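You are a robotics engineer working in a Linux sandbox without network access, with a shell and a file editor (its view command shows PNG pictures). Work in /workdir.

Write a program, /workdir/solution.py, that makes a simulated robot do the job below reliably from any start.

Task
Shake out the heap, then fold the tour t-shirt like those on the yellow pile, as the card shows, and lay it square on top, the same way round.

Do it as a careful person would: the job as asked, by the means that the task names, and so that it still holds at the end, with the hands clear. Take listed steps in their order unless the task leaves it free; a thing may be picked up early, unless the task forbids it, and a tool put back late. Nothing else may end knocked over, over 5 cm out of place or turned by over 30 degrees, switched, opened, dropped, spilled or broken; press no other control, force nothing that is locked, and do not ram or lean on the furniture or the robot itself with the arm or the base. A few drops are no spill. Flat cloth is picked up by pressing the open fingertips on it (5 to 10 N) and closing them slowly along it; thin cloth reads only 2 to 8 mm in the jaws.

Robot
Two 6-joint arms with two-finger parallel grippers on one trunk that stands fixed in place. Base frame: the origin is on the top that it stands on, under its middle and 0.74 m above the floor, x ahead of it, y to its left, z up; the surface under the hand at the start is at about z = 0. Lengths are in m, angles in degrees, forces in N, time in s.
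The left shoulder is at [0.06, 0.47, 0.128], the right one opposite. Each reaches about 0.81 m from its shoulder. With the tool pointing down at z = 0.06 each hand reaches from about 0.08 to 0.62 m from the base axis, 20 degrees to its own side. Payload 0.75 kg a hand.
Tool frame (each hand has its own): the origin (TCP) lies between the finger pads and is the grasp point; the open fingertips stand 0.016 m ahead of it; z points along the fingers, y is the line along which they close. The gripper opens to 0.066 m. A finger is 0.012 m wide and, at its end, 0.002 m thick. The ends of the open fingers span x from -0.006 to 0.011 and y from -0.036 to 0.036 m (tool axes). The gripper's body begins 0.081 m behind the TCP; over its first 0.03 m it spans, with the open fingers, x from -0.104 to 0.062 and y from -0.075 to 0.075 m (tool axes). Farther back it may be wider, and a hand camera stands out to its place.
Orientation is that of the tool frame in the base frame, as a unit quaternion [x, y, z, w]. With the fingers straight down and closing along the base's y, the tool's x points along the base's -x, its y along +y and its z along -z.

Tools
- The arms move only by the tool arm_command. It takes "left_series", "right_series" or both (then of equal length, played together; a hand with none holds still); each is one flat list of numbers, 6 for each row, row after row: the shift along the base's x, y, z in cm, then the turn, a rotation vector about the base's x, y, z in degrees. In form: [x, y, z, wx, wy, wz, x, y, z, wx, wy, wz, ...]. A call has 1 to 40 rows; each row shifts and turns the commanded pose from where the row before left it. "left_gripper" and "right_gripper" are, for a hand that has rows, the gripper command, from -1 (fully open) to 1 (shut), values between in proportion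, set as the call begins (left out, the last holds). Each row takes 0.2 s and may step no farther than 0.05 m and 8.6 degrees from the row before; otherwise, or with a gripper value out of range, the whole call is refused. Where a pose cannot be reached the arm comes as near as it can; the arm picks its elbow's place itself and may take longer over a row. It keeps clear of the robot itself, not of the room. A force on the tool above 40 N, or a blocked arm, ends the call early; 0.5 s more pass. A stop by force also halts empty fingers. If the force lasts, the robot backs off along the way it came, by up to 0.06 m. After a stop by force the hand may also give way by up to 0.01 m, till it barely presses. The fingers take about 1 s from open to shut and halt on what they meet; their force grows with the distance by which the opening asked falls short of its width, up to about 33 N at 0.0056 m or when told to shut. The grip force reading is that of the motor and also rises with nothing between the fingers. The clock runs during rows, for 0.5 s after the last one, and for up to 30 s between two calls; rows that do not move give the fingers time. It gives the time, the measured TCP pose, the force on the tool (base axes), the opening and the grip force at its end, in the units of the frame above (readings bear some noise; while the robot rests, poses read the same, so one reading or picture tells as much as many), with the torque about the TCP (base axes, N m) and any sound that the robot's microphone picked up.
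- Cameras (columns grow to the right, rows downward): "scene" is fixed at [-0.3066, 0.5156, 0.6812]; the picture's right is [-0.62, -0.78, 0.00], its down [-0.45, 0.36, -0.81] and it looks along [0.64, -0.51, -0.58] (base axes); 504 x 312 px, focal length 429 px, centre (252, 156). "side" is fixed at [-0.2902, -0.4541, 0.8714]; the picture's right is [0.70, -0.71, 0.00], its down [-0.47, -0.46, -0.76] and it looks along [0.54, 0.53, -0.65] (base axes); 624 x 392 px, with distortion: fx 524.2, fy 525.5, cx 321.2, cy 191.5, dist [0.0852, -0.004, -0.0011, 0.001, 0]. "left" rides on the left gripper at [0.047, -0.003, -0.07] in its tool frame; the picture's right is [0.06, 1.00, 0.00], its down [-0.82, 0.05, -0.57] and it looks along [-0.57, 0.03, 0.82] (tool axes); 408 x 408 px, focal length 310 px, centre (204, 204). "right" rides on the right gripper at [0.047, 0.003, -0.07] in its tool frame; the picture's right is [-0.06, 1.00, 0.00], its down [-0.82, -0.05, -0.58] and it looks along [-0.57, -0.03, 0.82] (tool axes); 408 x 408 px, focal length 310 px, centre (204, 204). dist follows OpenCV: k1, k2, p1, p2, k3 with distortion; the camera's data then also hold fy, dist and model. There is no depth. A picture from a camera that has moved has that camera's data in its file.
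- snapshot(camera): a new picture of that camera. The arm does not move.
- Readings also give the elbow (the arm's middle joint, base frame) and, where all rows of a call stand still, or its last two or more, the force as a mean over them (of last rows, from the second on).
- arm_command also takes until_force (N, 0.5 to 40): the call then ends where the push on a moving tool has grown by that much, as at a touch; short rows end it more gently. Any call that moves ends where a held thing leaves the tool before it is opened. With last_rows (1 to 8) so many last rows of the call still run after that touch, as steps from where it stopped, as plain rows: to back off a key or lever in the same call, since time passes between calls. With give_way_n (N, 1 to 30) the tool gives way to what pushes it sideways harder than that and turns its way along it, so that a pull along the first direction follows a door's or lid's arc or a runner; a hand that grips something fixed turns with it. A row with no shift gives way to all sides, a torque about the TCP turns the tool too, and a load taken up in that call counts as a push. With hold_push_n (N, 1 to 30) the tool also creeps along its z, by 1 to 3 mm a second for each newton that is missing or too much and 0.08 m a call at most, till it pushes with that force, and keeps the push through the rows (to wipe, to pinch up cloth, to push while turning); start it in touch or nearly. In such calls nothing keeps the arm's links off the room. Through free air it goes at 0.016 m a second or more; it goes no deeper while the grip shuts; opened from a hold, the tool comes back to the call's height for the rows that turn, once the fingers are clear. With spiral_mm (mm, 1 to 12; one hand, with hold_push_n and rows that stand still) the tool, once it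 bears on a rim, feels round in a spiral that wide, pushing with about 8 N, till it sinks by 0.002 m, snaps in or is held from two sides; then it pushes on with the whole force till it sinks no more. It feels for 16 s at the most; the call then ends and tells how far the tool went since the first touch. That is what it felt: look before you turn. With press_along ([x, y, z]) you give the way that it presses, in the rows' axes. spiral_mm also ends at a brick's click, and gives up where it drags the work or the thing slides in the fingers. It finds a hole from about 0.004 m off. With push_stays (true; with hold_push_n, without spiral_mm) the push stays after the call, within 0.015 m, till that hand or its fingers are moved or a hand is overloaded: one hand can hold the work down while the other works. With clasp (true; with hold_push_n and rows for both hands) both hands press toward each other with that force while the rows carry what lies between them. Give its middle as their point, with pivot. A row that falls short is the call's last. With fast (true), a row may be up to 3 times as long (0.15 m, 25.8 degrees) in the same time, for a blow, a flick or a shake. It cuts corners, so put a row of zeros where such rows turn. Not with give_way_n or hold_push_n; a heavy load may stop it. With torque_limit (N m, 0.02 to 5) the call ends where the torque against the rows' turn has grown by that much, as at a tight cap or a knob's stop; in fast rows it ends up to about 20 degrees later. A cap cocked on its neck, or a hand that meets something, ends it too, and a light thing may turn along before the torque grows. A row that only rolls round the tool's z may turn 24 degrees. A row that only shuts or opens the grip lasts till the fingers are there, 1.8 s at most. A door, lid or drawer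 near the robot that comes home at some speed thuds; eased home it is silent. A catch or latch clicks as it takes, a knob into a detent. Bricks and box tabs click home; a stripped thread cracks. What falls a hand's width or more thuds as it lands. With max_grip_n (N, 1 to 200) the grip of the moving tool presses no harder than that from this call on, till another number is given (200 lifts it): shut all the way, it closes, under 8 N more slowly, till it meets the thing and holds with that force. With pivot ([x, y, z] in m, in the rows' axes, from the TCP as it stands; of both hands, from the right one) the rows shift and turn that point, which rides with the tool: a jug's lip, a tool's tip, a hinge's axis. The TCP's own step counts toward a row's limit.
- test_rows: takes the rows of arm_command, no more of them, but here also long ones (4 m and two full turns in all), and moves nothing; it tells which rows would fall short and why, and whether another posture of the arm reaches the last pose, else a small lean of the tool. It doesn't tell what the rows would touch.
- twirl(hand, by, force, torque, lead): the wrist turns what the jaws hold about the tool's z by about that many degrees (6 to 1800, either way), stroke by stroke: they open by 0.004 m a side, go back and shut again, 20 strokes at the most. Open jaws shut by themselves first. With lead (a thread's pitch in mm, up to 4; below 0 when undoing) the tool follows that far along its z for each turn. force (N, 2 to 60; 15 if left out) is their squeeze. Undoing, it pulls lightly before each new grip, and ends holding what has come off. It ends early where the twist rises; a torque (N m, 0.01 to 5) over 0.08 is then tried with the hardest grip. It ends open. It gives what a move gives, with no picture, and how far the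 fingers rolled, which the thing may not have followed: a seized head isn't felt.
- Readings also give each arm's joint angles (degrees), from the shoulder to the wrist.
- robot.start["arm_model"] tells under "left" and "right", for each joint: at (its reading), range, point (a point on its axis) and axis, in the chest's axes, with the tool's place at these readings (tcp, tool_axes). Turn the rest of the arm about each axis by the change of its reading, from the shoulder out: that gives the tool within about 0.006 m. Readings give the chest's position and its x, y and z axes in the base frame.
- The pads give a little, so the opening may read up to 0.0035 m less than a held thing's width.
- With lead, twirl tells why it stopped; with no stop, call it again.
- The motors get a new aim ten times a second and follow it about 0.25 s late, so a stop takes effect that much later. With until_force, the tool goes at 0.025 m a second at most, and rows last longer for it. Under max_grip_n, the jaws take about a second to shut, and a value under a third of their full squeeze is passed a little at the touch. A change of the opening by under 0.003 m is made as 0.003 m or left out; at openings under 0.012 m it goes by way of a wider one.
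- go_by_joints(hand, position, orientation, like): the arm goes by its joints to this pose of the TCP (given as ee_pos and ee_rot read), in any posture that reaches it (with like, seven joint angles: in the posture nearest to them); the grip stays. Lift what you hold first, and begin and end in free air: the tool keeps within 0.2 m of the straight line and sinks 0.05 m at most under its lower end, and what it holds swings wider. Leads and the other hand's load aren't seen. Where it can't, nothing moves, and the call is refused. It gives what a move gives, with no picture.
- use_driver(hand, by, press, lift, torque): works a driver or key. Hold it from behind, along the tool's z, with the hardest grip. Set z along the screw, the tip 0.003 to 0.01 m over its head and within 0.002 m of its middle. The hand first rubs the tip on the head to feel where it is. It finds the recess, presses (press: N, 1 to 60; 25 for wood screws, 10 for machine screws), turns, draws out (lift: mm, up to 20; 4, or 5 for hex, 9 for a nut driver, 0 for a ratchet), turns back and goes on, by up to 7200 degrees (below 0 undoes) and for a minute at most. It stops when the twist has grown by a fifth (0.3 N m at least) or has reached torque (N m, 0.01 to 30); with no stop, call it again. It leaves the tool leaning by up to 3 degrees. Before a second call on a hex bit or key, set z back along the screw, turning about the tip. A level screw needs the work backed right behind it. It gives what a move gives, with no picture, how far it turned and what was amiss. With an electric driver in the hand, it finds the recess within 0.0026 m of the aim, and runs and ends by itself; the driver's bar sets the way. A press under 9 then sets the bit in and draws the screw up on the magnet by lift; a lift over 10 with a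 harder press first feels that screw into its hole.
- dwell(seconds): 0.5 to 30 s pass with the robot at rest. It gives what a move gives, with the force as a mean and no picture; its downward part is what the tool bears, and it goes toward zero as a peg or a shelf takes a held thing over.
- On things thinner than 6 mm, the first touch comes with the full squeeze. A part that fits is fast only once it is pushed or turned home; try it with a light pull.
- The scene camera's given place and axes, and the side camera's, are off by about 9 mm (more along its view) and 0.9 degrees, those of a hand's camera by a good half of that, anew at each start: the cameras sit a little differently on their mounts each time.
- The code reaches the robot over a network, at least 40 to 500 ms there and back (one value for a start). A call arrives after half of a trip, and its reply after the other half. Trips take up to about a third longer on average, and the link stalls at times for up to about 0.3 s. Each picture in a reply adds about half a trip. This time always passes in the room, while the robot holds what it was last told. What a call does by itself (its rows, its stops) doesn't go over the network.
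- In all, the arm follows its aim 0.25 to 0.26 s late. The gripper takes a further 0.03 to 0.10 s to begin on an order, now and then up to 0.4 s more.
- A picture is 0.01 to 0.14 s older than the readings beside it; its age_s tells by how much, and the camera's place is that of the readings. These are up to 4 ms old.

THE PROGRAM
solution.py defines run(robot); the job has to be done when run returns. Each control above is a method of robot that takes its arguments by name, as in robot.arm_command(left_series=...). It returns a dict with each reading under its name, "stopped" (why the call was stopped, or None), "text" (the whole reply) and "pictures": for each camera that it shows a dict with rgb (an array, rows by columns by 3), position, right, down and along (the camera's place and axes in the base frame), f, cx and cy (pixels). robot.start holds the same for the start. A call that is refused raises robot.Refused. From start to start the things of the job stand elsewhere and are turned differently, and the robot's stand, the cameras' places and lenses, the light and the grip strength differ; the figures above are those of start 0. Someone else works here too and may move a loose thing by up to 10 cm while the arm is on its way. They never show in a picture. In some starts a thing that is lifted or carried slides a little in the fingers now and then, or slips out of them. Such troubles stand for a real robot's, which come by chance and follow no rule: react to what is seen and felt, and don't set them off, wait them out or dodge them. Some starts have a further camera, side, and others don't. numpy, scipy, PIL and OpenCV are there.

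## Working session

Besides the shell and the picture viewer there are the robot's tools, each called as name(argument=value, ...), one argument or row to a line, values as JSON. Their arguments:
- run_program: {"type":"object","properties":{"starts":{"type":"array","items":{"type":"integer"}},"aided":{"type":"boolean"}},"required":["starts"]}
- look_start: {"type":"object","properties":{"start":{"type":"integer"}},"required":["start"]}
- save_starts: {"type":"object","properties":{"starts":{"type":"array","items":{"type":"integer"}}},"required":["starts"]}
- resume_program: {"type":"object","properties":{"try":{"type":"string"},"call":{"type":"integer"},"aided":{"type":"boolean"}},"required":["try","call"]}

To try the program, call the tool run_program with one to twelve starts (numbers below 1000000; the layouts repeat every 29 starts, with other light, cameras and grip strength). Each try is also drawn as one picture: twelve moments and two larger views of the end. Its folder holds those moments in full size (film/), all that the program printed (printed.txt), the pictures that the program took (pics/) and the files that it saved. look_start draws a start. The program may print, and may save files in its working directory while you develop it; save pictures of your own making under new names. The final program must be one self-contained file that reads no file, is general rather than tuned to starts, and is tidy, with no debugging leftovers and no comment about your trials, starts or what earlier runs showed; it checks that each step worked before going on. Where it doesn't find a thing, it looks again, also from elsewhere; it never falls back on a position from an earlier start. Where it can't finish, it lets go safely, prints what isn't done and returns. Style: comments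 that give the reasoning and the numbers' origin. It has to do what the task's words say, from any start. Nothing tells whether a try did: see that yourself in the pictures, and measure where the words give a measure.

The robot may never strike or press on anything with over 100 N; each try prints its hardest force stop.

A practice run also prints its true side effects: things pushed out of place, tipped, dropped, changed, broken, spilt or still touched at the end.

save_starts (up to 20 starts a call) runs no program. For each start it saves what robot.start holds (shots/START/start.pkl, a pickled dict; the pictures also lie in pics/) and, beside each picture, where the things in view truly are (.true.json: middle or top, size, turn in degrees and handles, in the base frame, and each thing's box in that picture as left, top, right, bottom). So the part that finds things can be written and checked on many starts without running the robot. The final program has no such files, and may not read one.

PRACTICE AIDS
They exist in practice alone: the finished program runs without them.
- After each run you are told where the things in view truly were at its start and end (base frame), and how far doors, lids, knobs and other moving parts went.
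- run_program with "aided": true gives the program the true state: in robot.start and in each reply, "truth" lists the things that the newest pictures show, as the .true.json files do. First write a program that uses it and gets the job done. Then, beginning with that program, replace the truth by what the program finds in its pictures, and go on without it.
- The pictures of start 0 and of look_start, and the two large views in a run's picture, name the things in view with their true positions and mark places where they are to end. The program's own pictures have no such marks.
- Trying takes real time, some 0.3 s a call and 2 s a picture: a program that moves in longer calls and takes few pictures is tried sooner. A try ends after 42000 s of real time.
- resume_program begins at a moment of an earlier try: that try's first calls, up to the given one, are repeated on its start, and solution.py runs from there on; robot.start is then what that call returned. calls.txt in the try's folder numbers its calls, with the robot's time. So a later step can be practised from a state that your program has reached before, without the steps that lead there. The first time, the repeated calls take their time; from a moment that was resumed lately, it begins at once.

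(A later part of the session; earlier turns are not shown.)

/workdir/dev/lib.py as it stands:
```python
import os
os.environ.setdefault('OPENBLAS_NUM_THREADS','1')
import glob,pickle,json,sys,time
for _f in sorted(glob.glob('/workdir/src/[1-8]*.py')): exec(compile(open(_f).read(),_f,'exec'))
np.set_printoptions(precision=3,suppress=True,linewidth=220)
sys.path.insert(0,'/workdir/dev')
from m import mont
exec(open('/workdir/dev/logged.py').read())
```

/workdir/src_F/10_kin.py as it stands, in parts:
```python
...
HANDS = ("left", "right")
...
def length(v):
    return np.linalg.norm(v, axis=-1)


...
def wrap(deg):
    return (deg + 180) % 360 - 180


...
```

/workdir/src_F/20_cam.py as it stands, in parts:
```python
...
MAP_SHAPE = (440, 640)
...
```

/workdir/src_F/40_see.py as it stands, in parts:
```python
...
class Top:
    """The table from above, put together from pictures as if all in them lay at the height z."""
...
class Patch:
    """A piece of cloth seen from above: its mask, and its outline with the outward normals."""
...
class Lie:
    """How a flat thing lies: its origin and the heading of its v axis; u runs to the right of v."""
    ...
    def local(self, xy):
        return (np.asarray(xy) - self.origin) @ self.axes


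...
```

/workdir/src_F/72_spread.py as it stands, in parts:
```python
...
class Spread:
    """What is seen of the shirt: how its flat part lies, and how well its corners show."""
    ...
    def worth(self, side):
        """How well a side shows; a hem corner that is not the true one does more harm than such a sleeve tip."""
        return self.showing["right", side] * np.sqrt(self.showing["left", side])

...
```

```bash
cd /workdir; cat src/40_see.py; cat dev/rl.py; cat dev/tryB.py
```

```text
# ------------------------------------------------------------------ seeing

GRID = map_xy(np.indices(MAP_SHAPE)[::-1].transpose(1, 2, 0))     # table coordinates of all map cells
NORMAL_WEIGHT = 0.015     # when outlines are compared, 10 degrees between them count as 2.6 mm


def yellowness(rgb):
    """Log of green over blue, which shade leaves alone: grey 0, wood near 0.4, the shirts over 0.7."""
    soft = blur(rgb, 0.7) + 6
    return np.log(soft[..., 1] / soft[..., 2])


def polygon(corners):
    mask = np.zeros(MAP_SHAPE, np.uint8)
    cv2.fillPoly(mask, [np.round(map_cell(corners) * 16).astype(np.int32)], 1, shift=4)
    return mask > 0


def patches(mask):
    """The connected parts of a mask with their holes filled, largest first."""
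    outlines = cv2.findContours(mask.astype(np.uint8), cv2.RETR_EXTERNAL, cv2.CHAIN_APPROX_NONE)[0]
    return [cv2.drawContours(np.zeros(mask.shape, np.uint8), [c], 0, 1, -1) > 0
            for c in sorted(outlines, key=cv2.contourArea, reverse=True)[:6] if cv2.contourArea(c) > 12]


def area(mask):
    return mask.sum() * CELL**2


def distance_to(mask):
    return cv2.distanceTransform((~mask).astype(np.uint8), cv2.DIST_L2, 5) * CELL


def sample(image, xy):
    """A map's values at table points."""
    cells = np.clip(np.round(map_cell(xy)).astype(int), 0, np.subtract(MAP_SHAPE[::-1], 1))
    return image[cells[..., 1], cells[..., 0]]


class Eyes:
    """Takes pictures and tells cloth from wood in them."""

    def __init__(self, arms):
        self.arms = arms
        self.fixed = [n for n in arms.robot.start["pictures"] if n not in HANDS]
        self.wood = {}

    def snap(self, *names):
        shots = [Picture(n, self.arms.robot.snapshot(camera=n)["pictures"][n]) for n in names]
        return [self.arms.calibration.correct(p) for p in shots]

    def learn_wood(self, pictures):
        """Each camera has its own colour cast: take the commonest tint within the arms' reach."""
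        near = length(GRID - (0.3, 0.0)) < 0.33
        for name in {p.name for p in pictures}:
            tints = np.concatenate([p.on_map(yellowness(p.rgb))[near] for p in pictures if p.name == name])
            counts, edges = np.histogram(tints, np.arange(0.24, 0.6, 0.02))
            self.wood[name] = edges[counts.argmax()] + 0.01

    def excess(self, picture):
        return yellowness(picture.rgb) - self.wood[picture.name]

    def top(self, pictures, z=0.003):
        return Top([(p, self.excess(p)) for p in pictures], z)

    def prints(self, picture, z):
        """Pixels of the round prints in a picture: holes in the yellow that are 8 cm across."""
        outlines, nesting = cv2.findContours((self.excess(picture) > 0.1).astype(np.uint8),
                                             cv2.RETR_CCOMP, cv2.CHAIN_APPROX_NONE)
        found = []
        for k, outline in enumerate(outlines):
            if nesting[0, k, 3] >= 0 and len(outline) > 30:
                rim = picture.on_plane(outline[:, 0], UP * z)[:, :2].astype(np.float32)
                centre, radius = cv2.minEnclosingCircle(rim)
                if 0.03 < radius < 0.055 and cv2.contourArea(rim) > 0.65 * np.pi * radius**2:
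                    moments = cv2.moments(rim)
                    found.append(picture.project(at((moments["m10"], moments["m01"]), 0) / moments["m00"] + UP * z))
        return found


class Top:
    """The table from above, put together from pictures as if all in them lay at the height z."""

    def __init__(self, views, z):
        total, tint = np.full(MAP_SHAPE, 1e-6, np.float32), np.zeros(MAP_SHAPE, np.float32)
        self.rgb = np.zeros(MAP_SHAPE + (3,), np.float32)
        self.bare = np.zeros(MAP_SHAPE, bool)
        for picture, excess in views:
            # Robot, card and print are greyer than wood; their blurred rims would pass for wood.
            clear = picture.on_map(shrink(excess > -0.11, 3).astype(np.float32), z) > 0.99
            here = picture.on_map(excess, z)
            self.bare |= clear & (here < 0.1)
            # The steepest view counts by far the most, as it shifts raised cloth the least.
            weight = clear * np.exp(-5 * length(GRID - picture.pos[:2]) / picture.pos[2]).astype(np.float32)
            total += weight
            tint += weight * here
            self.rgb += weight[..., None] * picture.on_map(picture.rgb, z)
        self.seen = total > 2e-6
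        self.rgb /= total[..., None]
        self.bare = grow(shrink(self.bare, 1), 1)
        self.yellow = (tint / total > 0.19) & ~self.bare     # halfway between wood and cloth

    def cloth_at(self, xy):
        for mask in patches(self.yellow):
            if sample(mask, xy):
                return Patch(mask, self)
        raise Trouble("no cloth is seen round the print")


class Patch:
    """A piece of cloth seen from above: its mask, and its outline with the outward normals."""

    def __init__(self, mask, top):
        self.mask, self.top = mask, top
        found = cv2.findContours(mask.astype(np.uint8), cv2.RETR_EXTERNAL, cv2.CHAIN_APPROX_NONE)[0]
        cells = max(found, key=len)[:, 0]
        self.outline = map_xy(cells)
        normals = unit(sample(np.dstack(np.gradient(blur(mask, 2))), self.outline))
        # Where something hides the cloth, the mask's outline is not the cloth's edge.
        true = sample(grow(top.bare, 3), self.outline)
        self.edge, self.normals = (self.outline + normals * CELL / 2)[true], normals[true]
        self.points = GRID[mask]
        self.centre = self.points.mean(axis=0)
        self.search = cKDTree(np.c_[self.edge, NORMAL_WEIGHT * self.normals])

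    def tip_toward(self, direction, near=None, within=np.inf):
        """The point that sticks out farthest in a direction, of those near a place."""
        points = self.outline if near is None else self.outline[length(self.outline - near) < within]
        return points[np.argmax(points @ direction)] if len(points) else None

    def farthest_from(self, xy):
        return self.outline[np.argmax(length(self.outline - xy))]

    def nearest_to(self, xy):
        return self.outline[np.argmin(length(self.outline - xy))]

    def outward_at(self, tip):
        """The heading in which a corner points."""
        near = length(self.points - tip)
        return heading(tip - self.points[near < near.min() + 0.05].mean(axis=0))

    def squareness(self, tip):
        """1 for a square corner, less for a bunched or a blunt one; its rounded tip makes 90 degrees look like 98."""
        ring = np.array([toward(a) for a in range(0, 360, 4)])
        angles = np.array([4 * sample(self.mask, tip + r * ring).sum() for r in (0.025, 0.05)])
        return (np.minimum(angles, 98) / np.maximum(angles, 98)).min()


class Lie:
    """How a flat thing lies: its origin and the heading of its v axis; u runs to the right of v."""

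    def __init__(self, origin, way):
        self.origin, self.way = np.asarray(origin, float), way
        self.axes = rz(way - 90)[:2, :2]

    def place(self, uv):
        return self.origin + np.asarray(uv) @ self.axes.T

    def local(self, xy):
        return (np.asarray(xy) - self.origin) @ self.axes


class Outline:
    """Points of a flat thing's edge with their outward normals, in its own axes."""

    def __init__(self, points, normals):
        self.points, self.normals = np.array(points), np.array(normals)

    def misses(self, lie, patch):
        """For each point of the outline, how far the nearest edge point is, and which it is."""
        return patch.search.query(np.c_[lie.place(self.points), NORMAL_WEIGHT * self.normals @ lie.axes.T])

    def agreement(self, lie, patch):
        """For each point of the outline, from 0 to 1 how well the patch's edge follows it."""
        return np.exp(-(self.misses(lie, patch)[0] / 0.008)**2)

    def refined(self, lie, patch, tolerances=(0.02, 0.014, 0.01, 0.01, 0.008, 0.008)):
        """The lie, moved step by step onto the parts of the edge that are near."""
        for tolerance in tolerances:
            miss, nearest = self.misses(lie, patch)
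            weight = np.exp(-(miss / tolerance)**2)
            slopes = np.c_[self.normals, (self.points[:, ::-1] * (-1, 1) * self.normals).sum(axis=1)]
            off = ((lie.local(patch.edge[nearest]) - self.points) * self.normals).sum(axis=1)
            step = np.linalg.solve(slopes.T * weight @ slopes + np.diag([1, 1, 0.02]), slopes.T * weight @ off)
            lie = Lie(lie.place(step[:2]), lie.way + np.degrees(step[2]))
        return lie


class Shape(Outline):
    """A symmetric outline, given by the corners of its right half from the bottom up."""
    SPACING = 0.005

    def __init__(self, half):
        self.corners = np.vstack([half, np.array(half)[::-1] * (-1, 1)])
        points, normals, telling = [], [], []
        for a, b in zip(self.corners, np.roll(self.corners, -1, axis=0)):
            n = max(round(length(b - a) / self.SPACING), 1)
            points += [a + (b - a) * (k + 0.5) / n for k in range(n)]
            normals += [unit((b - a)[::-1] * (1, -1))] * n
            telling += [min(np.sqrt(20 / n), 1)] * n      # any fold could pass for a long straight side
        super().__init__(points, normals)
        self.telling = np.array(telling)

    def matched(self, lie, patch, weights=1.0):
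        """The length of outline that the patch's edge follows."""
        return (weights * self.agreement(lie, patch)).sum() * self.SPACING

    def likeness(self, lie, patch):
        """What speaks for a lie, less what speaks against it: a part folded over stays inside the outline."""
        outside = distance_to(polygon(lie.place(self.corners)))[patch.mask]
        return self.matched(lie, patch, self.telling) - 15 * area(outside > 0.012) - 1.5 * outside.max()

    def fitted(self, patch, ways):
        """The lie, of about these headings, that matches most of the edge.

        Each edge point votes for where the shape's middle would be if it were
        a point of the shape with the same normal.
        """
        middle, found = self.points.mean(axis=0), []
        points, normals = patch.edge[::3], patch.normals[::3]
        bins = np.arange(-0.24, 0.241, 0.008)
        for way in ways:
            axes = Lie((0, 0), way).axes
            i, j = np.nonzero(normals @ axes @ self.normals.T > 0.97)
            votes = points[i] - (self.points[j] - middle) @ axes.T - patch.centre
            counts = blur(np.histogram2d(*votes.T, bins=(bins, bins), weights=self.telling[j])[0], 0.7)
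            peak = bins[list(np.unravel_index(counts.argmax(), counts.shape))] + 0.004
            found.append((counts.max(), Lie(patch.centre + peak - axes @ middle, way)))
        best = [self.refined(lie, patch) for _, lie in sorted(found, key=lambda f: -f[0])[:30]]
        return max(best, key=lambda lie: self.likeness(lie, patch))


class Oblong:
    """A folded shirt seen from above, measured along its own middle line; its origin is its lower end."""

    def __init__(self, patch, way):
        self.patch, self.lie = patch, Lie(patch.centre, way)
        for _ in range(3):
            u, v = self.lie.local(patch.points).T
            low, high = np.percentile(v, (0.3, 99.7))
            self.length = high - low + CELL
            # The ends are left out: the corners of hem and shoulders are rounded or slant.
            self.stations = np.linspace(0.1, 0.9, 9) * (self.length - 0.04) + 0.02
            sides = np.array([np.percentile(u[abs(v - low - s) < 0.008], (0, 100)) for s in self.stations])
            slope, middle = np.polyfit(self.stations, sides.mean(axis=1), 1)
            self.lie = Lie(self.lie.place((middle, low - CELL / 2)), self.lie.way - np.degrees(np.arctan(slope)))
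        self.widths = sides[:, 1] - sides[:, 0] + CELL

    def ends_at(self, across):
        """Where the cloth begins and ends along a line that lies so far from the middle line."""
        u, v = self.lie.local(self.patch.points).T
        near = abs(u - across)
        return np.percentile(v[near < near.min() + 0.008], (0, 100)) + (-CELL / 2, CELL / 2)
from lib import *
def L(n,r='007'): return read_log(f'/workdir/runs/{r}_start{n}/log.pkl' if r[0]=='0' else f'/tmp/{r}{n}.pkl')
def lanes(r): return sorted(int(f.split('start')[-1].split('/')[0]) for f in glob.glob(f'/workdir/runs/{r}_start*/log.pkl'))
if __name__=='__main__':
  for n in eval(sys.argv[2]) if len(sys.argv)>2 else lanes(sys.argv[1]):
    G=L(n,sys.argv[1]); o=['== %d wall %.0f min sim %.0f:'%(n,(G[-1][2]-G[0][2])/60,G[-1][1])]
    for k,t,w,a,r in G:
        if k!='note':
            if r.get('stopped'): o.append('STOP(%s)'%r['stopped'][:40])
            if 'out of reach' in r.get('text',''): o.append('REACH')
            continue
        if a[0]=='cal': o.append('cal(%d,%.2f)'%(r['fit'][0],r['fit'][1]*1e3))
        if a[0]=='pinch': o.append('%.0f:P[%s]'%(t,' '.join('%s%.1f'%(h[0],r['w'][h]*1e3) for h in r['w'])))
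        if a[0]=='look' and r['truth'] and a[1] not in('trail','hang','drag'): o.append('L[%s %.2f]'%(a[1][:5] if a[1]!='spread' else '',r['truth'].get('lies_open',-1)))
        if a[0]=='spread': o.append('m%.2f%s%s'%(r['matched'],'^' if r['up'] else '','r%.1f'%r['rough'] if r.get('rough',9)<3 else ''))
        if a[0]=='trouble': o.append('T(%s)'%r['text'][:40])
        if a[0]=='say': o.append(str(a[1]))
        if a[0]=='error': o.append('|'.join(r['text'].strip().split('\n')[-4:]))
    print(*o)
# tryB.py gofile "[starts]" : the dev runner on the stand-in
from ex import *
import lib
def one(n):
    exec(open(sys.argv[1]).read(),vars(lib)); F=Fake(n%29,n//29); params(F,np.random.default_rng(n)); R=Logged(F,'/tmp/f%d.pkl'%n); vars(lib).update(lib.LANES.get(n,{})); lib.BOTH_HALVES=0; lib.MOST_SECONDS=500; lib.WIDTH_SLACK=.06; lib.SIZE_SLACK=.06
    try: lib.job(R)
    except Exception: R.note('error',text=traceback.format_exc())
    print(n,F.warn,flush=True)
with mp.Pool(2,maxtasksperchild=1) as p: p.map(one,eval(sys.argv[2]),1)
```

```bash
cd /workdir/dev; cat r41.py; timeout 500 python3 r41.py 2>&1 | tail -90
```

```text
from rl import *
K=pickle.load(open('/tmp/keep.pkl','rb')); NM=['H','H','S','S','N']; U=lambda b:np.unpackbits(b)[:MAP_SHAPE[0]*MAP_SHAPE[1]].reshape(MAP_SHAPE)>0; R={}
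for k in K:
    T=Top.__new__(Top); T.bare=U(k['bare']); T.yellow=U(k['yellow']); pa=Patch(U(k['mask']),T); l,r=[k['pose'][h][:2] for h in HANDS]; fr=Lie((l+r)/2,heading(l-r))
    C=np.array(k['tr']['own_corners']+[k['tr']['neck']])[:,:2]; kind=''.join(NM[length(C-p).argmin()] if length(C-p).min()<.06 else '?' for p in(l,r))
    u,v=fr.local(pa.points).T; reach=np.array([np.max(-u[abs(v-s)<.004],initial=0) for s in np.arange(-.23,.201,.005)]); st=(reach[10:]-reach[:-10])*(np.maximum(reach[10:],reach[:-10])>.21)
    R.setdefault(kind,[]).append('%d/%d'%(st.max()*1e3,st.min()*1e3))
for k in R: print(k,*R[k])
HS 57/-97 91/-168 43/-154 61/-154 53/-156 55/-106 49/-130 57/-162 67/-125 49/-162 71/-136 75/-92 39/-51 63/-174 45/-138 67/-176 65/-146 94/-142 39/-122 47/-126 57/-158 59/-146 47/-71 61/-130 61/-168 47/-132 37/-134 61/-168 75/-116 43/-32 35/-124 122/-103 83/-193 61/-159 53/-97 77/-189 37/-138 57/-110 55/-136
?H 77/-15 192/-39 69/-16 154/-37 81/-27 55/-39 120/-78 87/-73 142/-43 67/-37 67/-29 59/-71 83/-25 61/-27
HH 63/-15
SH 164/-79 198/-79 229/-92 213/-61 152/-63 192/-59 198/-68 223/-55 195/-53 130/-64 154/-49 156/-65 190/-67 184/-58 192/-65 217/-85 212/-81 196/-51 253/-55 174/-25 209/-55 154/-73 166/-61 221/-75 174/-63 198/-51 194/-77 176/-32 166/-57 178/-62 204/-53 172/-53 192/-53 190/-55 210/-63 219/-58 211/-69 194/-58 213/-60 174/-56 210/-85 184/-67 186/-49 199/-72 182/-65 45/-57 210/-94
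HN 45/-45 0/0 41/-61 45/-57
SS 18/-222 249/-226 217/-212 8/-158 247/-233 229/-240 241/-237 244/-267 228/-207 219/-224 219/-224 207/-251 258/-100 0/0 223/-237 225/-199
H? 33/-79 35/-59 61/-172 33/-67
?? 85/-69 128/-80 101/-84
NH 121/-67 85/-71 142/-16
?N 0/0 0/0
?S 65/-90 0/0 57/-61 144/-138 31/-77
N? 75/-33 78/-33
S? 138/-53
```

```bash
cd /workdir/dev; python3 rl.py 022
```

```text
== 58 wall 200 min sim 402: cal(1373,0.23) L[ 0.17] m0.20 37:P[l8.7] 278 55:P[l2.8] 524 70:P[r2.2] ENDS L[keep 0.57] s192 92:P[l2.2] L[ 0.77] m0.71 side 118:P[l2.2 r2.2] L[ 0.96] m1.16^r0.6 side 144:P[l2.2 r2.2] L[ 0.94] m1.02r0.8 m1.02r0.8 170:P[l2.8 r2.2] L[side- 0.70] m0.78 m0.78 189:P[l2.8 r2.2] L[side1 0.47] O472[171, 183, 195] 208:P[l4.0 r2.5] c[0, 0] L[hem 0.26] O244[186, 195, 196] pile1 244:P[l7.4 r8.4] off[11, 0] th39 out[-1, 6, 5, -3] L[laid 0.24] top43 off[26, 104] th33 out[0, -11, 33, 75] L[end 0.23] top40 STOP(stopped in row 5 (right hand): the force) off[31, 108] th31 out[3, -11, 33, 78] L[end2 0.24] top36 T(again) pile0 back 313:P[l6.8] 400 332:P[l2.5] 541 347:P[r1.9] ENDS L[keep 0.62] s-128 nr nr 373:P[l2.2] 481 388:P[r2.5] ENDS END wall
== 59 wall 201 min sim 411: cal(1570,0.33) L[ 0.17] m0.18 41:P[l6.1] 230 62:P[l4.8] 488 77:P[r2.0] ENDS L[keep 0.47] s78 103:P[l2.4] 480 120:P[l2.7] 480 136:P[l2.7] 479 155:P[r6.1] ENDS L[keep 0.62] s190 178:P[l2.0] L[ 0.72] m0.57 sleeve 204:P[l2.4] 490 219:P[r2.7] ENDS L[keep 0.63] s247 242:P[l3.7] L[ 0.89] m0.62^ sleeve 274:P[l2.0] 527 289:P[r2.4] ENDS L[keep 0.59] s208 312:P[l2.7] L[ 0.86] m0.65r2.0 side 338:P[l2.7 r0.0] L[ 0.88] m0.62 side 354:P[l2.7 r1.7] L[ 0.89] m0.70 side 380:P[l2.7 r2.7] L[ 0.91] m1.02r1.5 side 411:P[l2.4 r2.4] END wall
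== 60 wall 201 min sim 371: cal(1878,0.29) L[ 0.17] m0.17 26:P[l9.0] 235 42:P[l0.0] L[ 0.24] m0.27 54:P[l9.6] 165 70:P[l4.3] 435 86:P[l3.7] 473 102:P[l3.4] 500 114:P[r2.2] ENDS L[keep 0.58] s-168 nr 134:P[l2.8] 486 147:P[r1.5] ENDS L[keep 0.62] s-239 167:P[l3.1] 504 180:P[r1.9] ENDS L[keep 0.53] s-132 202:P[l3.1] 489 215:P[r2.2] ENDS L[keep 0.63] s241 234:P[l2.5] L[ 0.82] m0.68^ sleeve 259:P[l1.9] 519 272:P[r2.2] ENDS L[keep 0.61] s219 291:P[l2.5] L[ 0.77] m0.50 side 314:P[l2.5 r2.2] L[ 0.93] m1.08r0.9 m1.08r0.9 336:P[l2.8 r2.2] L[side- 0.71] m0.67 m0.67 351:P[l2.2 r2.5] L[side1 0.50] O473[174, 192, 204] 365:P[l3.4 r3.1] c[-2, 19] END wall
== 61 wall 201 min sim 442: cal(1632,0.33) L[ 0.17] m0.17 26:P[l10.2] 249 40:P[l2.7] 528 54:P[r2.4] ENDS L[keep 0.59] s211 73:P[l2.7] L[ 0.82] m0.78^ side 96:P[l2.1 r3.6] L[ 0.89] m0.75^ side 118:P[l2.4 r3.6] L[ 0.91] m0.79^ side 141:P[l2.4 r3.3] L[ 0.93] m0.80^r2.4 side 164:P[l2.4 r3.3] L[ 0.92] m0.71^r2.2 side 186:P[l2.4 r2.7] L[ 0.95] m0.88^r1.6 side 209:P[l2.7 r2.7] L[ 0.95] m1.06^r1.3 side 236:P[l1.8 r2.1] L[ 0.89] m0.99r2.2 side 259:P[l3.0 r2.1] L[ 0.92] m1.13r1.7 sleeve 281:P[l2.4] 510 295:P[r2.4] ENDS L[keep 0.67] s194 314:P[l2.7] L[ 0.91] m0.82^r1.4 side 336:P[l2.7 r1.8] L[ 0.91] m0.97r1.2 side 359:P[l2.4 r2.7] L[ 0.92] m0.97r2.6 side 382:P[l2.4 r2.4] L[ 0.95] m0.98r1.6 side 410:P[l2.4 r2.4] L[ 0.90] m0.88^r2.2 side 432:P[l3.3 r2.4] END wall
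== 62 wall 201 min sim 401: cal(1661,0.30) L[ 0.17] m0.17 29:P[l8.8] 223 44:P[l2.4] 489 58:P[r2.6] ENDS L[keep 0.61] s-134 89:P[l4.4] 476 103:P[r2.2] ENDS L[keep 0.58] s213 123:P[l2.6] L[ 0.71] m0.56^ sleeve 147:P[l2.4] 500 160:P[r3.1] ENDS L[keep 0.58] s176 180:P[l1.8] L[ 0.80] m0.56 sleeve 204:P[l2.6] 491 216:P[r2.9] ENDS L[keep 0.66] s208 236:P[l2.0] L[ 0.83] m0.75^ side 260:P[l3.5 r2.2] L[ 0.85] m0.55 side 288:P[l2.6 r2.2] L[ 0.80] m0.75^ side 312:P[l3.1 r2.4] L[ 0.94] m1.05r1.1 m1.05r1.1 335:P[l2.9 r2.4] L[side- 0.70] m0.68 m0.68 352:P[l2.4 r2.4] L[side1 0.49] O472[181, 192, 210] 371:P[l2.6 r2.6] c[6, 11] L[hem 0.28] O257[194, 201, 205] pile1 401:P[l46.9 r46.9] END wall
== 64 wall 201 min sim 368: cal(1553,0.28) L[ 0.17] m0.16 25:P[l8.7] 252 40:P[l3.5] 486 54:P[l2.5] 513 66:P[r3.1] ENDS L[keep 0.57] s-168 88:P[l3.7] 484 100:P[r2.4] ENDS L[keep 0.65] s-265 123:P[l2.4] 490 135:P[r2.1] ENDS L[keep 0.56] s-116 157:P[l2.6] 509 170:P[r2.7] ENDS L[keep 0.62] s227 190:P[l2.5] L[ 0.75] m0.54^ sleeve 213:P[l2.4] 480 226:P[r2.3] ENDS L[keep 0.63] s-224 nr 249:P[l3.1] 492 261:P[r2.3] ENDS L[keep 0.50] s41 289:P[l4.3] 488 301:P[r2.2] ENDS L[keep 0.49] s-57 324:P[l2.5] 466 344:P[l4.6] 463 358:P[l3.1] 466 368:P[r33.9] END wall
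== 67 wall 202 min sim 356: cal(1555,0.30) L[ 0.17] m0.17 33:P[l9.9] 247 48:P[l2.3] 519 62:P[r2.5] ENDS L[keep 0.55] s-124 84:P[l3.4] 468 98:P[r3.2] ENDS L[keep 0.61] s-224 121:P[l2.5] 499 134:P[r2.5] ENDS L[keep 0.52] s-79 157:P[l2.7] 482 171:P[r2.9] ENDS L[keep 0.66] s-251 nr 195:P[l2.7] 421 211:P[l2.5] 461 227:P[l2.9] 441 245:P[r4.2] ENDS L[keep 0.55] s120 266:P[l1.9] L[ 0.61] m0.39 sleeve 289:P[l2.5] 472 303:P[r2.1] ENDS L[keep 0.54] s142 323:P[l1.9] L[ 0.71] m0.38 tip 348:P[l2.5] END wall
== 73 wall 201 min sim 395: cal(1687,0.37) L[ 0.17] m0.19 33:P[l5.0] 235 48:P[l1.4] 520 61:P[r2.2] ENDS L[keep 0.54] s184 82:P[l2.2] L[ 0.83] m0.62 side 107:P[l2.5 r1.8] L[ 0.92] m0.90r2.3 side 131:P[l2.9 r2.9] L[ 0.92] m1.02r1.5 side 156:P[l2.9 r3.2] L[ 0.94] m1.03r0.9 m1.03r0.9 180:P[l2.5 r2.9] L[side- 0.70] m0.65 m0.65 201:P[l2.5 r2.5] L[side1 0.47] O476[168, 177, 200] 218:P[l4.0 r2.5] c[-7, 4] L[hem 0.27] O255[182, 193, 198] pile1 252:P[l6.5 r8.6] off[11, 14] th40 out[0, 3, 7, -4] L[laid 0.23] top57 off[9, 129] th31 out[1, -12, 14, 79] L[end 0.22] top46 STOP(stopped in row 5 (right hand): the force) off[12, 133] th31 out[3, -13, 10, 82] L[end2 0.22] top36 T(again) pile0 back 313:P[l7.9] 335 336:P[l4.7] 497 349:P[r2.2] ENDS L[keep 0.70] s-193 373:P[l1.8] 495 386:P[r2.5] ENDS END wall
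== 77 wall 200 min sim 345: cal(1457,0.26) L[ 0.17] m0.19 33:P[l8.4] 234 49:P[l2.4] 519 64:P[r2.2] ENDS L[keep 0.59] s-159 nr nr 88:P[l2.0] 461 102:P[r3.1] ENDS L[keep 0.69] s257 123:P[l2.2] L[ 0.90] m0.84 sleeve 150:P[l2.9] 473 164:P[r2.6] ENDS L[keep 0.35] s0 188:P[l4.2] 377 208:P[l6.2] 437 224:P[l3.7] 441 237:P[r2.0] ENDS L[keep 0.51] s-97 262:P[l2.2] 515 276:P[r2.4] ENDS L[keep 0.65] s-189 REACH 297:P[l34.1] L[ 0.65] m0.59 sleeve 312:P[l2.2] 461 330:P[r5.3] ENDS L[keep 0.55] s136 345:P[l66.0] END wall
== 82 wall 201 min sim 350: cal(1562,0.31) L[ 0.17] m0.19 27:P[l8.7] 252 41:P[l2.3] 535 54:P[r2.3] ENDS L[keep 0.53] s-138 75:P[l2.3] 458 88:P[r1.5] ENDS L[keep 0.66] s-238 nr 109:P[l1.9] 475 123:P[r2.3] ENDS L[keep 0.39] s-67 144:P[l2.7] 501 157:P[r2.3] ENDS L[keep 0.57] s186 176:P[l2.3] L[ 0.79] m0.59^ side 199:P[l2.3 r2.3] L[ 0.95] m1.11r0.9 m1.11r0.9 221:P[l2.7 r2.3] L[side- 0.72] m0.68 m0.68 236:P[l2.7 r2.3] L[side1 0.48] O476[174, 186, 201] 252:P[l4.2 r1.5] c[-10, -18] L[hem 0.27] O252[195, 204, 202] pile1 279:P[l8.4 r8.0] off[0, 0] th37 out[-1, 6, 5, -4] L[laid 0.25] top47 off[-1, 111] th31 out[0, -10, 9, 77] L[end 0.23] top42 STOP(stopped in row 5 (right hand): the force) off[4, 117] th30 out[5, -11, 9, 81] L[end2 0.23] top37 T(again) pile0 back 335:P[l8.4] 338 350:P[l30.4] END wall
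== 84 wall 202 min sim 384: cal(1523,0.25) L[ 0.17] m0.17 25:P[l9.7] 253 39:P[l2.5] 525 52:P[r2.5] ENDS L[keep 0.56] s199 74:P[l5.5] L[ 0.76] m0.52^ sleeve 95:P[l2.3] 515 108:P[r2.1] ENDS L[keep 0.61] s182 126:P[l3.0] L[ 0.84] m0.64 side 148:P[l3.7 r3.5] L[ 0.88] m0.74 side 175:P[l3.2 r3.0] L[ 0.88] m0.75r1.9 side 197:P[l2.3 r2.8] L[ 0.94] m0.96r1.0 m0.96r1.0 220:P[l2.3 r2.3] L[side- 0.72] m0.61 m0.61 235:P[l2.3 r3.0] L[side1 0.48] O472[173, 188, 204] 255:P[l2.1 r1.8] c[-10, 19] L[hem 0.28] O249[200, 202, 202] pile1 281:P[l8.5 r8.3] off[-3, 11] th34 out[1, 15, -2, -4] L[laid 0.26] top44 STOP(stopped in row 5 (right hand): the force) off[2, 23] th31 out[5, 12, 6, 1] L[end 0.26] top43 STOP(stopped in row 6 (right hand): the force) off[5, 35] th32 out[5, 7, 10, 11] L[end2 0.26] top42 T(again) pile0 back 337:P[l6.4] 328 353:P[l2.8] 463 367:P[l2.3] 500 380:P[r2.5] ENDS END wall
== 85 wall 200 min sim 384: cal(1296,0.32) L[ 0.17] m0.17 26:P[l9.5] 235 40:P[l2.4] 511 53:P[r2.9] ENDS L[keep 0.54] s-110 73:P[l2.2] 497 86:P[r2.6] ENDS L[keep 0.52] s-57 107:P[l2.4] 530 119:P[r3.3] ENDS L[keep 0.58] s-134 139:P[l1.8] 503 152:P[r2.2] ENDS L[keep 0.64] s225 174:P[l4.8] L[ 0.78] m0.60 sleeve 197:P[l1.5] 478 210:P[r3.1] ENDS L[keep 0.66] s210 229:P[l2.4] L[ 0.86] m0.65^r2.4 side 251:P[l3.1 r1.5] L[ 0.89] m0.84^r2.1 side 273:P[l2.6 r2.0] L[ 0.93] m1.15r1.2 side 296:P[l2.2 r2.4] L[ 0.97] m1.02r1.2 side 318:P[l2.4 r2.0] L[ 0.98] m1.17r0.6 m1.17r0.6 341:P[l2.6 r2.4] L[side- 0.74] m0.75 m0.75 355:P[l2.4 r2.6] L[side1 0.48] O473[176, 182, 200] 374:P[l3.7 r3.3] c[-3, 9] END wall
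```

```bash
cd /workdir; for d in src_C src_D src_E; do echo == $d; grep -n -A14 "def lay_by_side" $d/72_spread.py; done; cat dev/r38.py dev/r40.py
```

```text
== src_C
171:    def lay_by_side(self):
172-        ends, held = self.side_ends(), self.hands.held
173-        line = ends["left"] - ends["right"]
174-        span = min(length(held["left"] - held["right"]) + SIDE_PULL, length(line) + 0.006)
175-        self.hang(span, SLEEVE[0] + HEM[0], 1)
176-        self.lay(span, SLEEVE[0] + HEM[0], LAY_FIRST, (*(ends["right"] + line / 2), heading(line)), 1)
177-        self.hands.let_go(onward=-15)
178-
179-    def by_a_side(self, seen):
180-        """Lay the shirt out again by the side whose corners show best, if one does."""
181-        gains = [seen.matched - m for m in self.progress]
182-        if len(gains) > 3 and gains[-4] < 0.1:
183-            return False
184-        # The side that is held ends as side 1, so the shirt turns over when it is held by side -1.
185-        # That is wanted when the print is up, and worth a try when the last step gained nothing.
== src_D
178:    def lay_by_side(self):
179-        ends, held = self.side_ends(), self.hands.held
180-        line, depth = ends["left"] - ends["right"], SLEEVE[0] + HEM[0]
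181-        span = min(length(held["left"] - held["right"]) + 0.02, length(line) + 0.006)
182-        self.hang(span, depth, 1)
183-        self.lay(span, depth, (0.04, 0.12, 104), (*(ends["right"] + line / 2), heading(line)), 1)
184-        self.hands.let_go(sweep=at(0.03 * toward(-15), 0))
185-
186-    def by_a_side(self, seen):
187-        """Lay the shirt out again by the side whose corners show best, if one does."""
188-        gains = [seen.matched - m for m in self.progress]
189-        if len(gains) > 3 and gains[-4] < 0.1:
190-            return False
191-        # The side that is held ends as side 1, so the shirt turns over when it is held by side -1.
192-        # That is wanted when the print is up, and worth a try when the last step gained nothing.
== src_E
215:    def lay_by_side(self, slack=0.02):
216-        """Lay the shirt out by a side, drawing so much slack out of it."""
217-        ends, held = self.side_ends(), self.hands.held
218-        line, depth = ends["left"] - ends["right"], SLEEVE[0] + HEM[0]
219-        span = min(length(held["left"] - held["right"]) + slack, length(line) + 0.006)
220-        self.hang(span, depth, 1)
221-        self.lay(span, depth, (0.04, 0.12, 104), (*(ends["right"] + line / 2), heading(line)), 1)
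222-        self.hands.let_go(sweep=at(0.03 * toward(-15), 0))
223-
224-    def by_side(self, seen, side, least=0.3, slack=0.02):
225-        """Lay the shirt out by a side, if its corners show well enough."""
226-        if seen.worth(side) < least or not self.took(self.side_spots(seen, side)):
227-            return False
228-        self.progress.append(seen.matched)
229-        self.lay_by_side(slack)
# all side lays: span at release, true material distance held, result
from r5 import *
rows=[]
for r in ('010','011','021','022'):
  for n in lanes(r):
    G=L(n,r); prev=None; rel=None; pin={}; kind=None; V={}
    for k,t,w,a,rep in G:
        if k!='note': continue
        if a[0]=='variant': V=rep['V']
        if a[0]=='pinch': pin.update({h:rep['pose'][h] for h in rep['w']})
        if a[0]=='release': rel=rep
        if a[0]=='look' and rep.get('truth') and 'own_corners' in rep['truth']:
            tr=rep['truth']
            if a[1]=='spread' and rel is not None and rel['w']['left']>0 and rel['w']['right']>0 and rel['w']['left']<.01 and len(pin)==2:
                tip=lambda h,p:(p[:3]+TIP*axes_of(h,p)[:,2])[:2]
                l,q=tip('left',rel['pose']['left']),tip('right',rel['pose']['right']); sp=length(l-q)
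                if sp<.42 and l[0]>.45:
                    C=np.array(tr['own_corners'])[:,:2]; i=length(C-l).argmin(); j=length(C-q).argmin()
                    if (i,j) in((2,1),(3,0)): rows.append((r,n,t,prev,sp,length(C[i]-C[j]),length(tip('left',pin['left'])-tip('right',pin['right'])),tr['lies_open'],V.get('SIDE_TILT',.07)))
            if a[1] in('spread','keep'): prev=(a[1],tr['lies_open']); rel=None if a[1]=='spread' else rel
for first in(1,0):
    print('first' if first else 'later')
    for r in ('010','011','021','022'):
        print(r,' '.join('%d/%d:%.0f%s'%(x[6]*1e3,x[4]*1e3,x[7]*100,'t' if x[8]<.07 else '') for x in rows if x[0]==r and (x[3][0]=='keep')==first))
pickle.dump(rows,open('/tmp/lays.pkl','wb'))
# features of all side lays
from r5 import *
rows=pickle.load(open('/tmp/lays.pkl','rb')); cache=(None,None); out=[]
for x in rows:
    if x[0]=='010': continue
    if cache[0]!=x[:2]:
        G=L(x[1],x[0]); pl=[e[4] for e in G if e[0]=='note' and e[3][0]=='pile'][0]; del G; cache=(x[:2],stages(x[1],x[0]))
    s=[s for s in cache[1] if s['t']==x[2]][0]
    P=[p for p in s['P'] if p.name in HANDS]; T=Top([(p,yellowness(p.rgb)-s['wood'][p.name]) for p in P],.003)
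    p=Pile.__new__(Pile); p.lie=Lie(pl['origin'],pl['way']); p.width,p.length,p.height=pl['size']
    pa=Patch(patches(T.yellow&~p.mask(.015))[0],T); S=Spread(pa)
    f=[(1.04-open_share(pa))/.065,S.miss_near((0,SHIRT_LENGTH),.13)/.013,S.miss_near((0,0),.1)/.008]+[length(S.tips[k]-d)/.032 if S.showing[k] else 9 for k,d in S.due.items()]
    out.append((x,f,S.face_up,S.worth(1),S.worth(-1),np.packbits(pa.mask),np.packbits(T.bare),np.packbits(T.yellow),pl['layout'],s['tr']))
pickle.dump(out,open('/tmp/lays2.pkl','wb'))
print('area collar hem',list(S.due))
for tag,c in(('first',lambda x:x[3][0]=='keep'),('.07',lambda x:x[3][0]!='keep' and x[8]==.07),('.04',lambda x:x[3][0]!='keep' and x[8]<.07)):
    F=np.array([o[1] for o in out if c(o[0])]); print(tag,len(F),'med',np.median(F,0).round(2),'bad',(F>1.1).mean(0).round(2),'ready',(F.max(1)<1.1).mean())
print('worth first',sorted(round(o[3],2) for o in out if o[0][3][0]=='keep'))
```

```bash
cd /workdir/dev; python3 - <<'E'
import pickle
rows=pickle.load(open('/tmp/lays.pkl','rb'))
for first in(1,0):
    print('first' if first else 'later')
    for r in ('010','011','021','022'):
        print(r,' '.join('%d/%d/%d:%.0f%s'%(x[6]*1e3,x[4]*1e3,x[5]*1e3,x[7]*100,'t' if x[8]<.07 else '') for x in rows if x[0]==r and (x[3][0]=='keep')==first))
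E
cat r39.py; cat r5.py | head -40
```

```text
first
010 317/361/361:88 166/304/322:89 269/361/364:83 322/352/364:92 262/339/345:91 268/361/383:87 255/339/343:84 237/337/361:94 253/352/371:86 286/361/387:91
011 300/338/360:87 260/361/359:91 126/278/295:63 329/316/375:95 124/325/345:90 115/318/327:85 294/304/371:83 205/331/346:85 133/334/348:85 269/340/353:94
021 120/298/314:84 138/328/363:86 126/318/338:90 170/322/314:91 117/268/267:71 165/321/331:88 215/361/374:92 175/332/360:84
022 149/304/319:77 233/297/273:72t 134/319/318:86t 121/320/334:77 187/319/332:82t 181/350/352:91t 122/294/300:71 264/287/278:80 127/338/367:83 176/330/317:83t 129/306/323:79t 154/294/317:76 190/324/318:84 131/311/362:86t
later
010 346/361/374:96 277/297/327:76 309/329/344:94 352/361/385:93 349/361/393:97 356/361/380:97 348/361/383:98 350/361/378:82 349/361/366:90 336/356/380:95 327/347/367:90 346/361/370:98 336/356/377:90 357/361/372:95 355/361/372:99 329/349/372:95 313/333/366:87 346/361/382:95 331/351/378:88 355/361/386:93
011 355/361/380:94 340/360/367:91 341/361/390:92 352/361/376:98 355/361/373:90 352/361/377:96 357/361/379:96 353/361/388:89 333/353/352:95 323/343/334:88 329/349/339:91 358/361/382:95 345/361/382:87 348/361/390:92 333/353/361:95
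021 314/334/318:92 351/361/381:95 342/361/371:87 351/361/381:89 354/361/386:86 358/361/392:90 352/361/391:90 357/361/388:95 329/349/361:95 322/342/324:91 329/349/333:91 313/333/352:97 336/356/370:94 362/361/372:96 308/328/354:89 333/353/360:97 351/361/382:93 360/361/380:94 355/361/391:92 256/301/319:90 305/325/310:86 312/332/323:89 319/339/334:92 322/342/339:93 333/353/376:90 356/361/378:94 360/361/370:97
022 310/330/341:96 340/360/382:94 327/347/350:89t 342/361/357:91t 313/333/350:93 316/336/334:89t 321/341/340:91t 329/349/344:93t 332/352/345:92t 332/352/356:95t 335/355/377:95t 334/354/386:89t 346/361/395:92t 306/326/351:91t 314/334/370:92t 337/357/386:95t 336/356/383:90t 329/349/328:85 312/332/352:80 331/351/336:94 323/343/339:92t 341/361/341:92t 352/361/340:94t 328/348/367:95t 304/324/339:88 325/345/345:88 325/345/349:94 330/350/367:89t 329/349/371:93t 350/361/388:97t 371/361/376:98t
# r39.py "filter" : results of side lays from /tmp/lays.pkl
from r5 import *
rows=[x for x in pickle.load(open('/tmp/lays.pkl','rb')) if eval(sys.argv[1],dict(r=x[0],n=x[1],first=x[3][0]=='keep',span=x[4],o=x[7],tilt=x[8]))]; ims=[]; cache=(None,None)
for x in rows[:30]:
    if cache[0]!=x[:2]: cache=(x[:2],stages(x[1],x[0]))
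    s=[s for s in cache[1] if s['t']==x[2]][0]
    im,q=topview(s,(.60,.50,-.02,-.13),res=.0019)
    P=[p for p in s['P'] if p.name in HANDS]; T=Top([(p,yellowness(p.rgb)-s['wood'][p.name]) for p in P],.003)
    cv2.polylines(im,[np.array([q(p) for p in s['lie'].place(SHIRT.corners)])],True,(255,255,255),1)
    cv2.putText(im,'%d t%.0f %.2f r%.1f s%d'%(x[1],s['t'],x[7],min(s['rep'].get('rough',0),9),x[4]*1e3),(3,18),0,.55,(255,255,255),2); ims.append(im)
print(len(rows)); mont(ims,'/workdir/view/a.jpg',6,326)
# r5.py round "[starts]" : results of side lays (raw top views)
from r3 import *
def topview(s,box=(.62,.53,-.06,-.17),res=.001,z=.004,marks=True):
    x1,y1,x0,y0=box; sh=(int((x1-x0)/res),int((y1-y0)/res)); G=np.stack(np.meshgrid(x1-res*np.arange(sh[0]),y1-res*np.arange(sh[1]),indexing='ij'),-1); tot=np.zeros(sh,np.float32)+1e-9; im=np.zeros(sh+(3,),np.float32)
    for p in s['P']:
        if p.name not in HANDS: continue
        f=lambda a:p.onto(a,np.array([x1,y1,z]),(0,-res,0),(-res,0,0),sh); ex=yellowness(p.rgb)-s['wood'][p.name]
        w=(f(shrink(ex>-.11,3).astype(np.float32))>.99)+1e-4*(f(np.ones(ex.shape,np.float32))>.99); w=w*np.exp(-12*length(G-p.pos[:2])/p.pos[2])*1e6
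        wood=np.median(p.rgb[abs(ex)<.04][:,0]) if (abs(ex)<.04).any() else 150
        im+=w[...,None]*f(p.rgb)*(165/wood); tot+=w
    im=(im/tot[...,None])[...,::-1].clip(0,255).astype(np.uint8).copy(); q=lambda p:(int(round((y1-p[1])/res)),int(round((x1-p[0])/res)))
    if marks and s['tr'] and 'own_corners' in s['tr']:
        for i,c in enumerate(s['tr']['own_corners']+[s['tr']['neck']]): cv2.circle(im,q(c),3,[(0,0,255),(255,0,255),(255,0,0),(255,255,0),(255,255,255)][i],-1)
    if marks:
        for sp in s.get('spots',{}).values(): a,b=tipsof(sp); cv2.line(im,q(a),q(b),(0,160,0),2)
    return im,q
if __name__=='__main__':
    ims=[]
    for n in eval(sys.argv[2]):
        for s in stages(n,sys.argv[1]):
            if s['stage']=='spread' and 'rep' in s and eval(sys.argv[3],{'o':s['tr']['lies_open'],'t':s['t']}):
                im,q=topview(s,res=.0015); cv2.putText(im,'%d t%.0f %.2f'%(n,s['t'],s['tr']['lies_open']),(3,18),0,.7,(255,255,255),2); ims.append(im)
    print(len(ims)); c=int(sys.argv[4]); mont(ims,'/workdir/view/a.jpg',c,min(450,int(2000/c)))
```

```bash
cd /workdir/dev; cat > r42.py <<'E'
from r5 import *
out=pickle.load(open('/tmp/lays2.pkl','rb')); U=lambda b:np.unpackbits(b)[:MAP_SHAPE[0]*MAP_SHAPE[1]].reshape(MAP_SHAPE)>0
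for x,f,up,w1,w2,m,b,y,lay,tr in out:
    if x[3][0]!='keep' and x[7]>.86: continue
    T=Top.__new__(Top); T.bare=U(b); T.yellow=U(y); pa=Patch(U(m),T); S=Spread(pa); Ly=Lie(*lay); S2=Spread(pa,Ly)
    C=np.array(tr['own_corners'])[:,:2]
    def err(S): return [int(1e3*length(C-S.tips[h,1]).min()) for h in HANDS]
    print(x[0],x[1],'%.0f'%x[2],x[3][0],'%.2f'%x[7],'rec',S.recognised,'dway %.0f d%s'%(wrap(S.lie.way-Ly.way),(Ly.local(S.lie.origin)*1e3).round()),'w %.2f %.2f'%(S.worth(1),S.worth(-1)),'sh l%.2f r%.2f'%(S.showing['left',1],S.showing['right',1]),err(S),'| guess w %.2f'%S2.worth(1),err(S2))
E
python3 r42.py
```

```text
011 1 114 keep 0.87 rec True dway -0 d[ 2. 10.] w 0.86 0.86 sh l0.84 r0.94 [25, 15] | guess w 0.86 [25, 15]
011 2 170 keep 0.91 rec True dway -1 d[ 2. 15.] w 0.84 0.62 sh l0.82 r0.93 [24, 8] | guess w 0.84 [24, 8]
011 3 93 keep 0.63 rec True dway -0 d[ -8. -29.] w 0.19 0.00 sh l0.83 r0.21 [15, 24] | guess w 0.20 [15, 24]
011 3 151 keep 0.95 rec True dway -0 d[-17. -18.] w 0.83 0.78 sh l0.94 r0.86 [14, 8] | guess w 0.83 [14, 8]
011 4 153 keep 0.90 rec True dway 6 d[18. -7.] w 0.64 0.63 sh l0.85 r0.70 [12, 9] | guess w 0.64 [12, 9]
011 6 124 keep 0.85 rec True dway 4 d[ 13. -17.] w 0.49 0.17 sh l0.81 r0.54 [9, 20] | guess w 0.49 [9, 20]
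011 8 138 keep 0.83 rec True dway 8 d[ 46. -42.] w 0.67 0.05 sh l0.86 r0.72 [16, 22] | guess w 0.57 [16, 22]
011 11 92 keep 0.85 rec True dway -0 d[  6. -11.] w 0.64 0.92 sh l0.78 r0.73 [2, 17] | guess w 0.65 [2, 17]
011 21 127 keep 0.85 rec True dway 4 d[  6. -11.] w 0.56 0.30 sh l0.82 r0.61 [8, 15] | guess w 0.55 [8, 15]
011 23 136 keep 0.94 rec True dway 1 d[2. 1.] w 0.78 0.74 sh l0.92 r0.81 [10, 25] | guess w 0.78 [10, 25]
021 34 95 keep 0.84 rec True dway 1 d[  6. -24.] w 0.43 0.25 sh l0.83 r0.47 [16, 26] | guess w 0.44 [16, 26]
021 36 109 keep 0.86 rec True dway 4 d[ 24. -17.] w 0.55 0.13 sh l0.96 r0.56 [14, 26] | guess w 0.63 [14, 26]
021 36 186 spread 0.86 rec True dway 5 d[ 19. -29.] w 0.82 0.17 sh l0.89 r0.87 [9, 36] | guess w 0.85 [9, 36]
021 39 98 keep 0.90 rec True dway 2 d[-0.  1.] w 0.77 0.70 sh l0.80 r0.86 [21, 13] | guess w 0.78 [21, 13]
021 42 191 keep 0.91 rec True dway 1 d[ 3. -3.] w 0.64 0.83 sh l0.82 r0.71 [10, 30] | guess w 0.64 [10, 30]
021 43 292 keep 0.71 rec True dway -1 d[ -0. -44.] w 0.14 0.00 sh l0.88 r0.15 [16, 30] | guess w 0.09 [16, 18]
021 45 106 keep 0.88 rec True dway 2 d[16. -2.] w 0.58 0.54 sh l0.75 r0.68 [16, 9] | guess w 0.59 [16, 9]
021 49 253 keep 0.92 rec True dway -2 d[-4.  9.] w 0.82 0.33 sh l0.82 r0.91 [13, 8] | guess w 0.82 [13, 8]
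021 54 148 spread 0.86 rec True dway 3 d[ 19. -37.] w 0.40 0.33 sh l0.83 r0.44 [11, 42] | guess w 0.55 [11, 42]
021 57 230 keep 0.84 rec True dway 4 d[  8. -19.] w 0.69 0.20 sh l0.82 r0.76 [14, 12] | guess w 0.74 [14, 12]
022 58 109 keep 0.77 rec True dway 2 d[ 3. -3.] w 0.56 0.66 sh l0.69 r0.68 [13, 17] | guess w 0.56 [13, 17]
022 59 194 keep 0.72 rec True dway 9 d[ 48. -40.] w 0.24 0.00 sh l0.67 r0.29 [27, 60] | guess w 0.45 [29, 60]
022 59 329 keep 0.86 rec True dway 1 d[ 5. -2.] w 0.42 0.59 sh l0.78 r0.48 [24, 12] | guess w 0.43 [24, 12]
022 60 306 keep 0.77 rec True dway -6 d[-30. -45.] w 0.03 0.00 sh l0.28 r0.07 [15, 17] | guess w 0.36 [15, 17]
022 61 89 keep 0.82 rec True dway 0 d[ -1. -13.] w 0.50 0.00 sh l0.87 r0.54 [14, 6] | guess w 0.51 [14, 6]
022 61 329 keep 0.91 rec True dway 3 d[25.  2.] w 0.65 0.45 sh l0.66 r0.80 [33, 31] | guess w 0.70 [33, 31]
022 62 140 keep 0.71 rec True dway 2 d[  1. -32.] w 0.19 0.00 sh l0.79 r0.22 [9, 13] | guess w 0.20 [9, 13]
022 62 196 keep 0.80 rec True dway 11 d[ 57. -44.] w 0.19 0.07 sh l0.65 r0.24 [30, 51] | guess w 0.31 [30, 51]
022 62 252 keep 0.83 rec True dway 3 d[ 3. -9.] w 0.62 0.46 sh l0.79 r0.70 [10, 11] | guess w 0.62 [10, 11]
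022 62 280 spread 0.85 rec True dway -14 d[-20.  -3.] w 0.16 0.68 sh l0.10 r0.52 [59, 7] | guess w 0.77 [61, 8]
022 62 304 spread 0.80 rec True dway -1 d[7. 4.] w 0.66 0.44 sh l0.68 r0.80 [21, 18] | guess w 0.66 [21, 18]
022 73 99 keep 0.83 rec True dway 2 d[11. -7.] w 0.47 0.49 sh l0.84 r0.52 [20, 21] | guess w 0.49 [20, 21]
022 82 192 keep 0.79 rec True dway -0 d[ -9. -17.] w 0.35 0.40 sh l0.83 r0.39 [20, 17] | guess w 0.36 [20, 17]
022 84 90 keep 0.76 rec True dway -0 d[ -3. -28.] w 0.18 0.10 sh l0.70 r0.22 [8, 3] | guess w 0.21 [8, 3]
022 84 141 keep 0.84 rec True dway -3 d[ -3. -13.] w 0.35 0.15 sh l0.66 r0.43 [25, 6] | guess w 0.44 [25, 6]
022 85 244 keep 0.86 rec True dway 8 d[ 50. -41.] w 0.47 0.15 sh l0.83 r0.52 [1, 46] | guess w 0.47 [7, 46]
```

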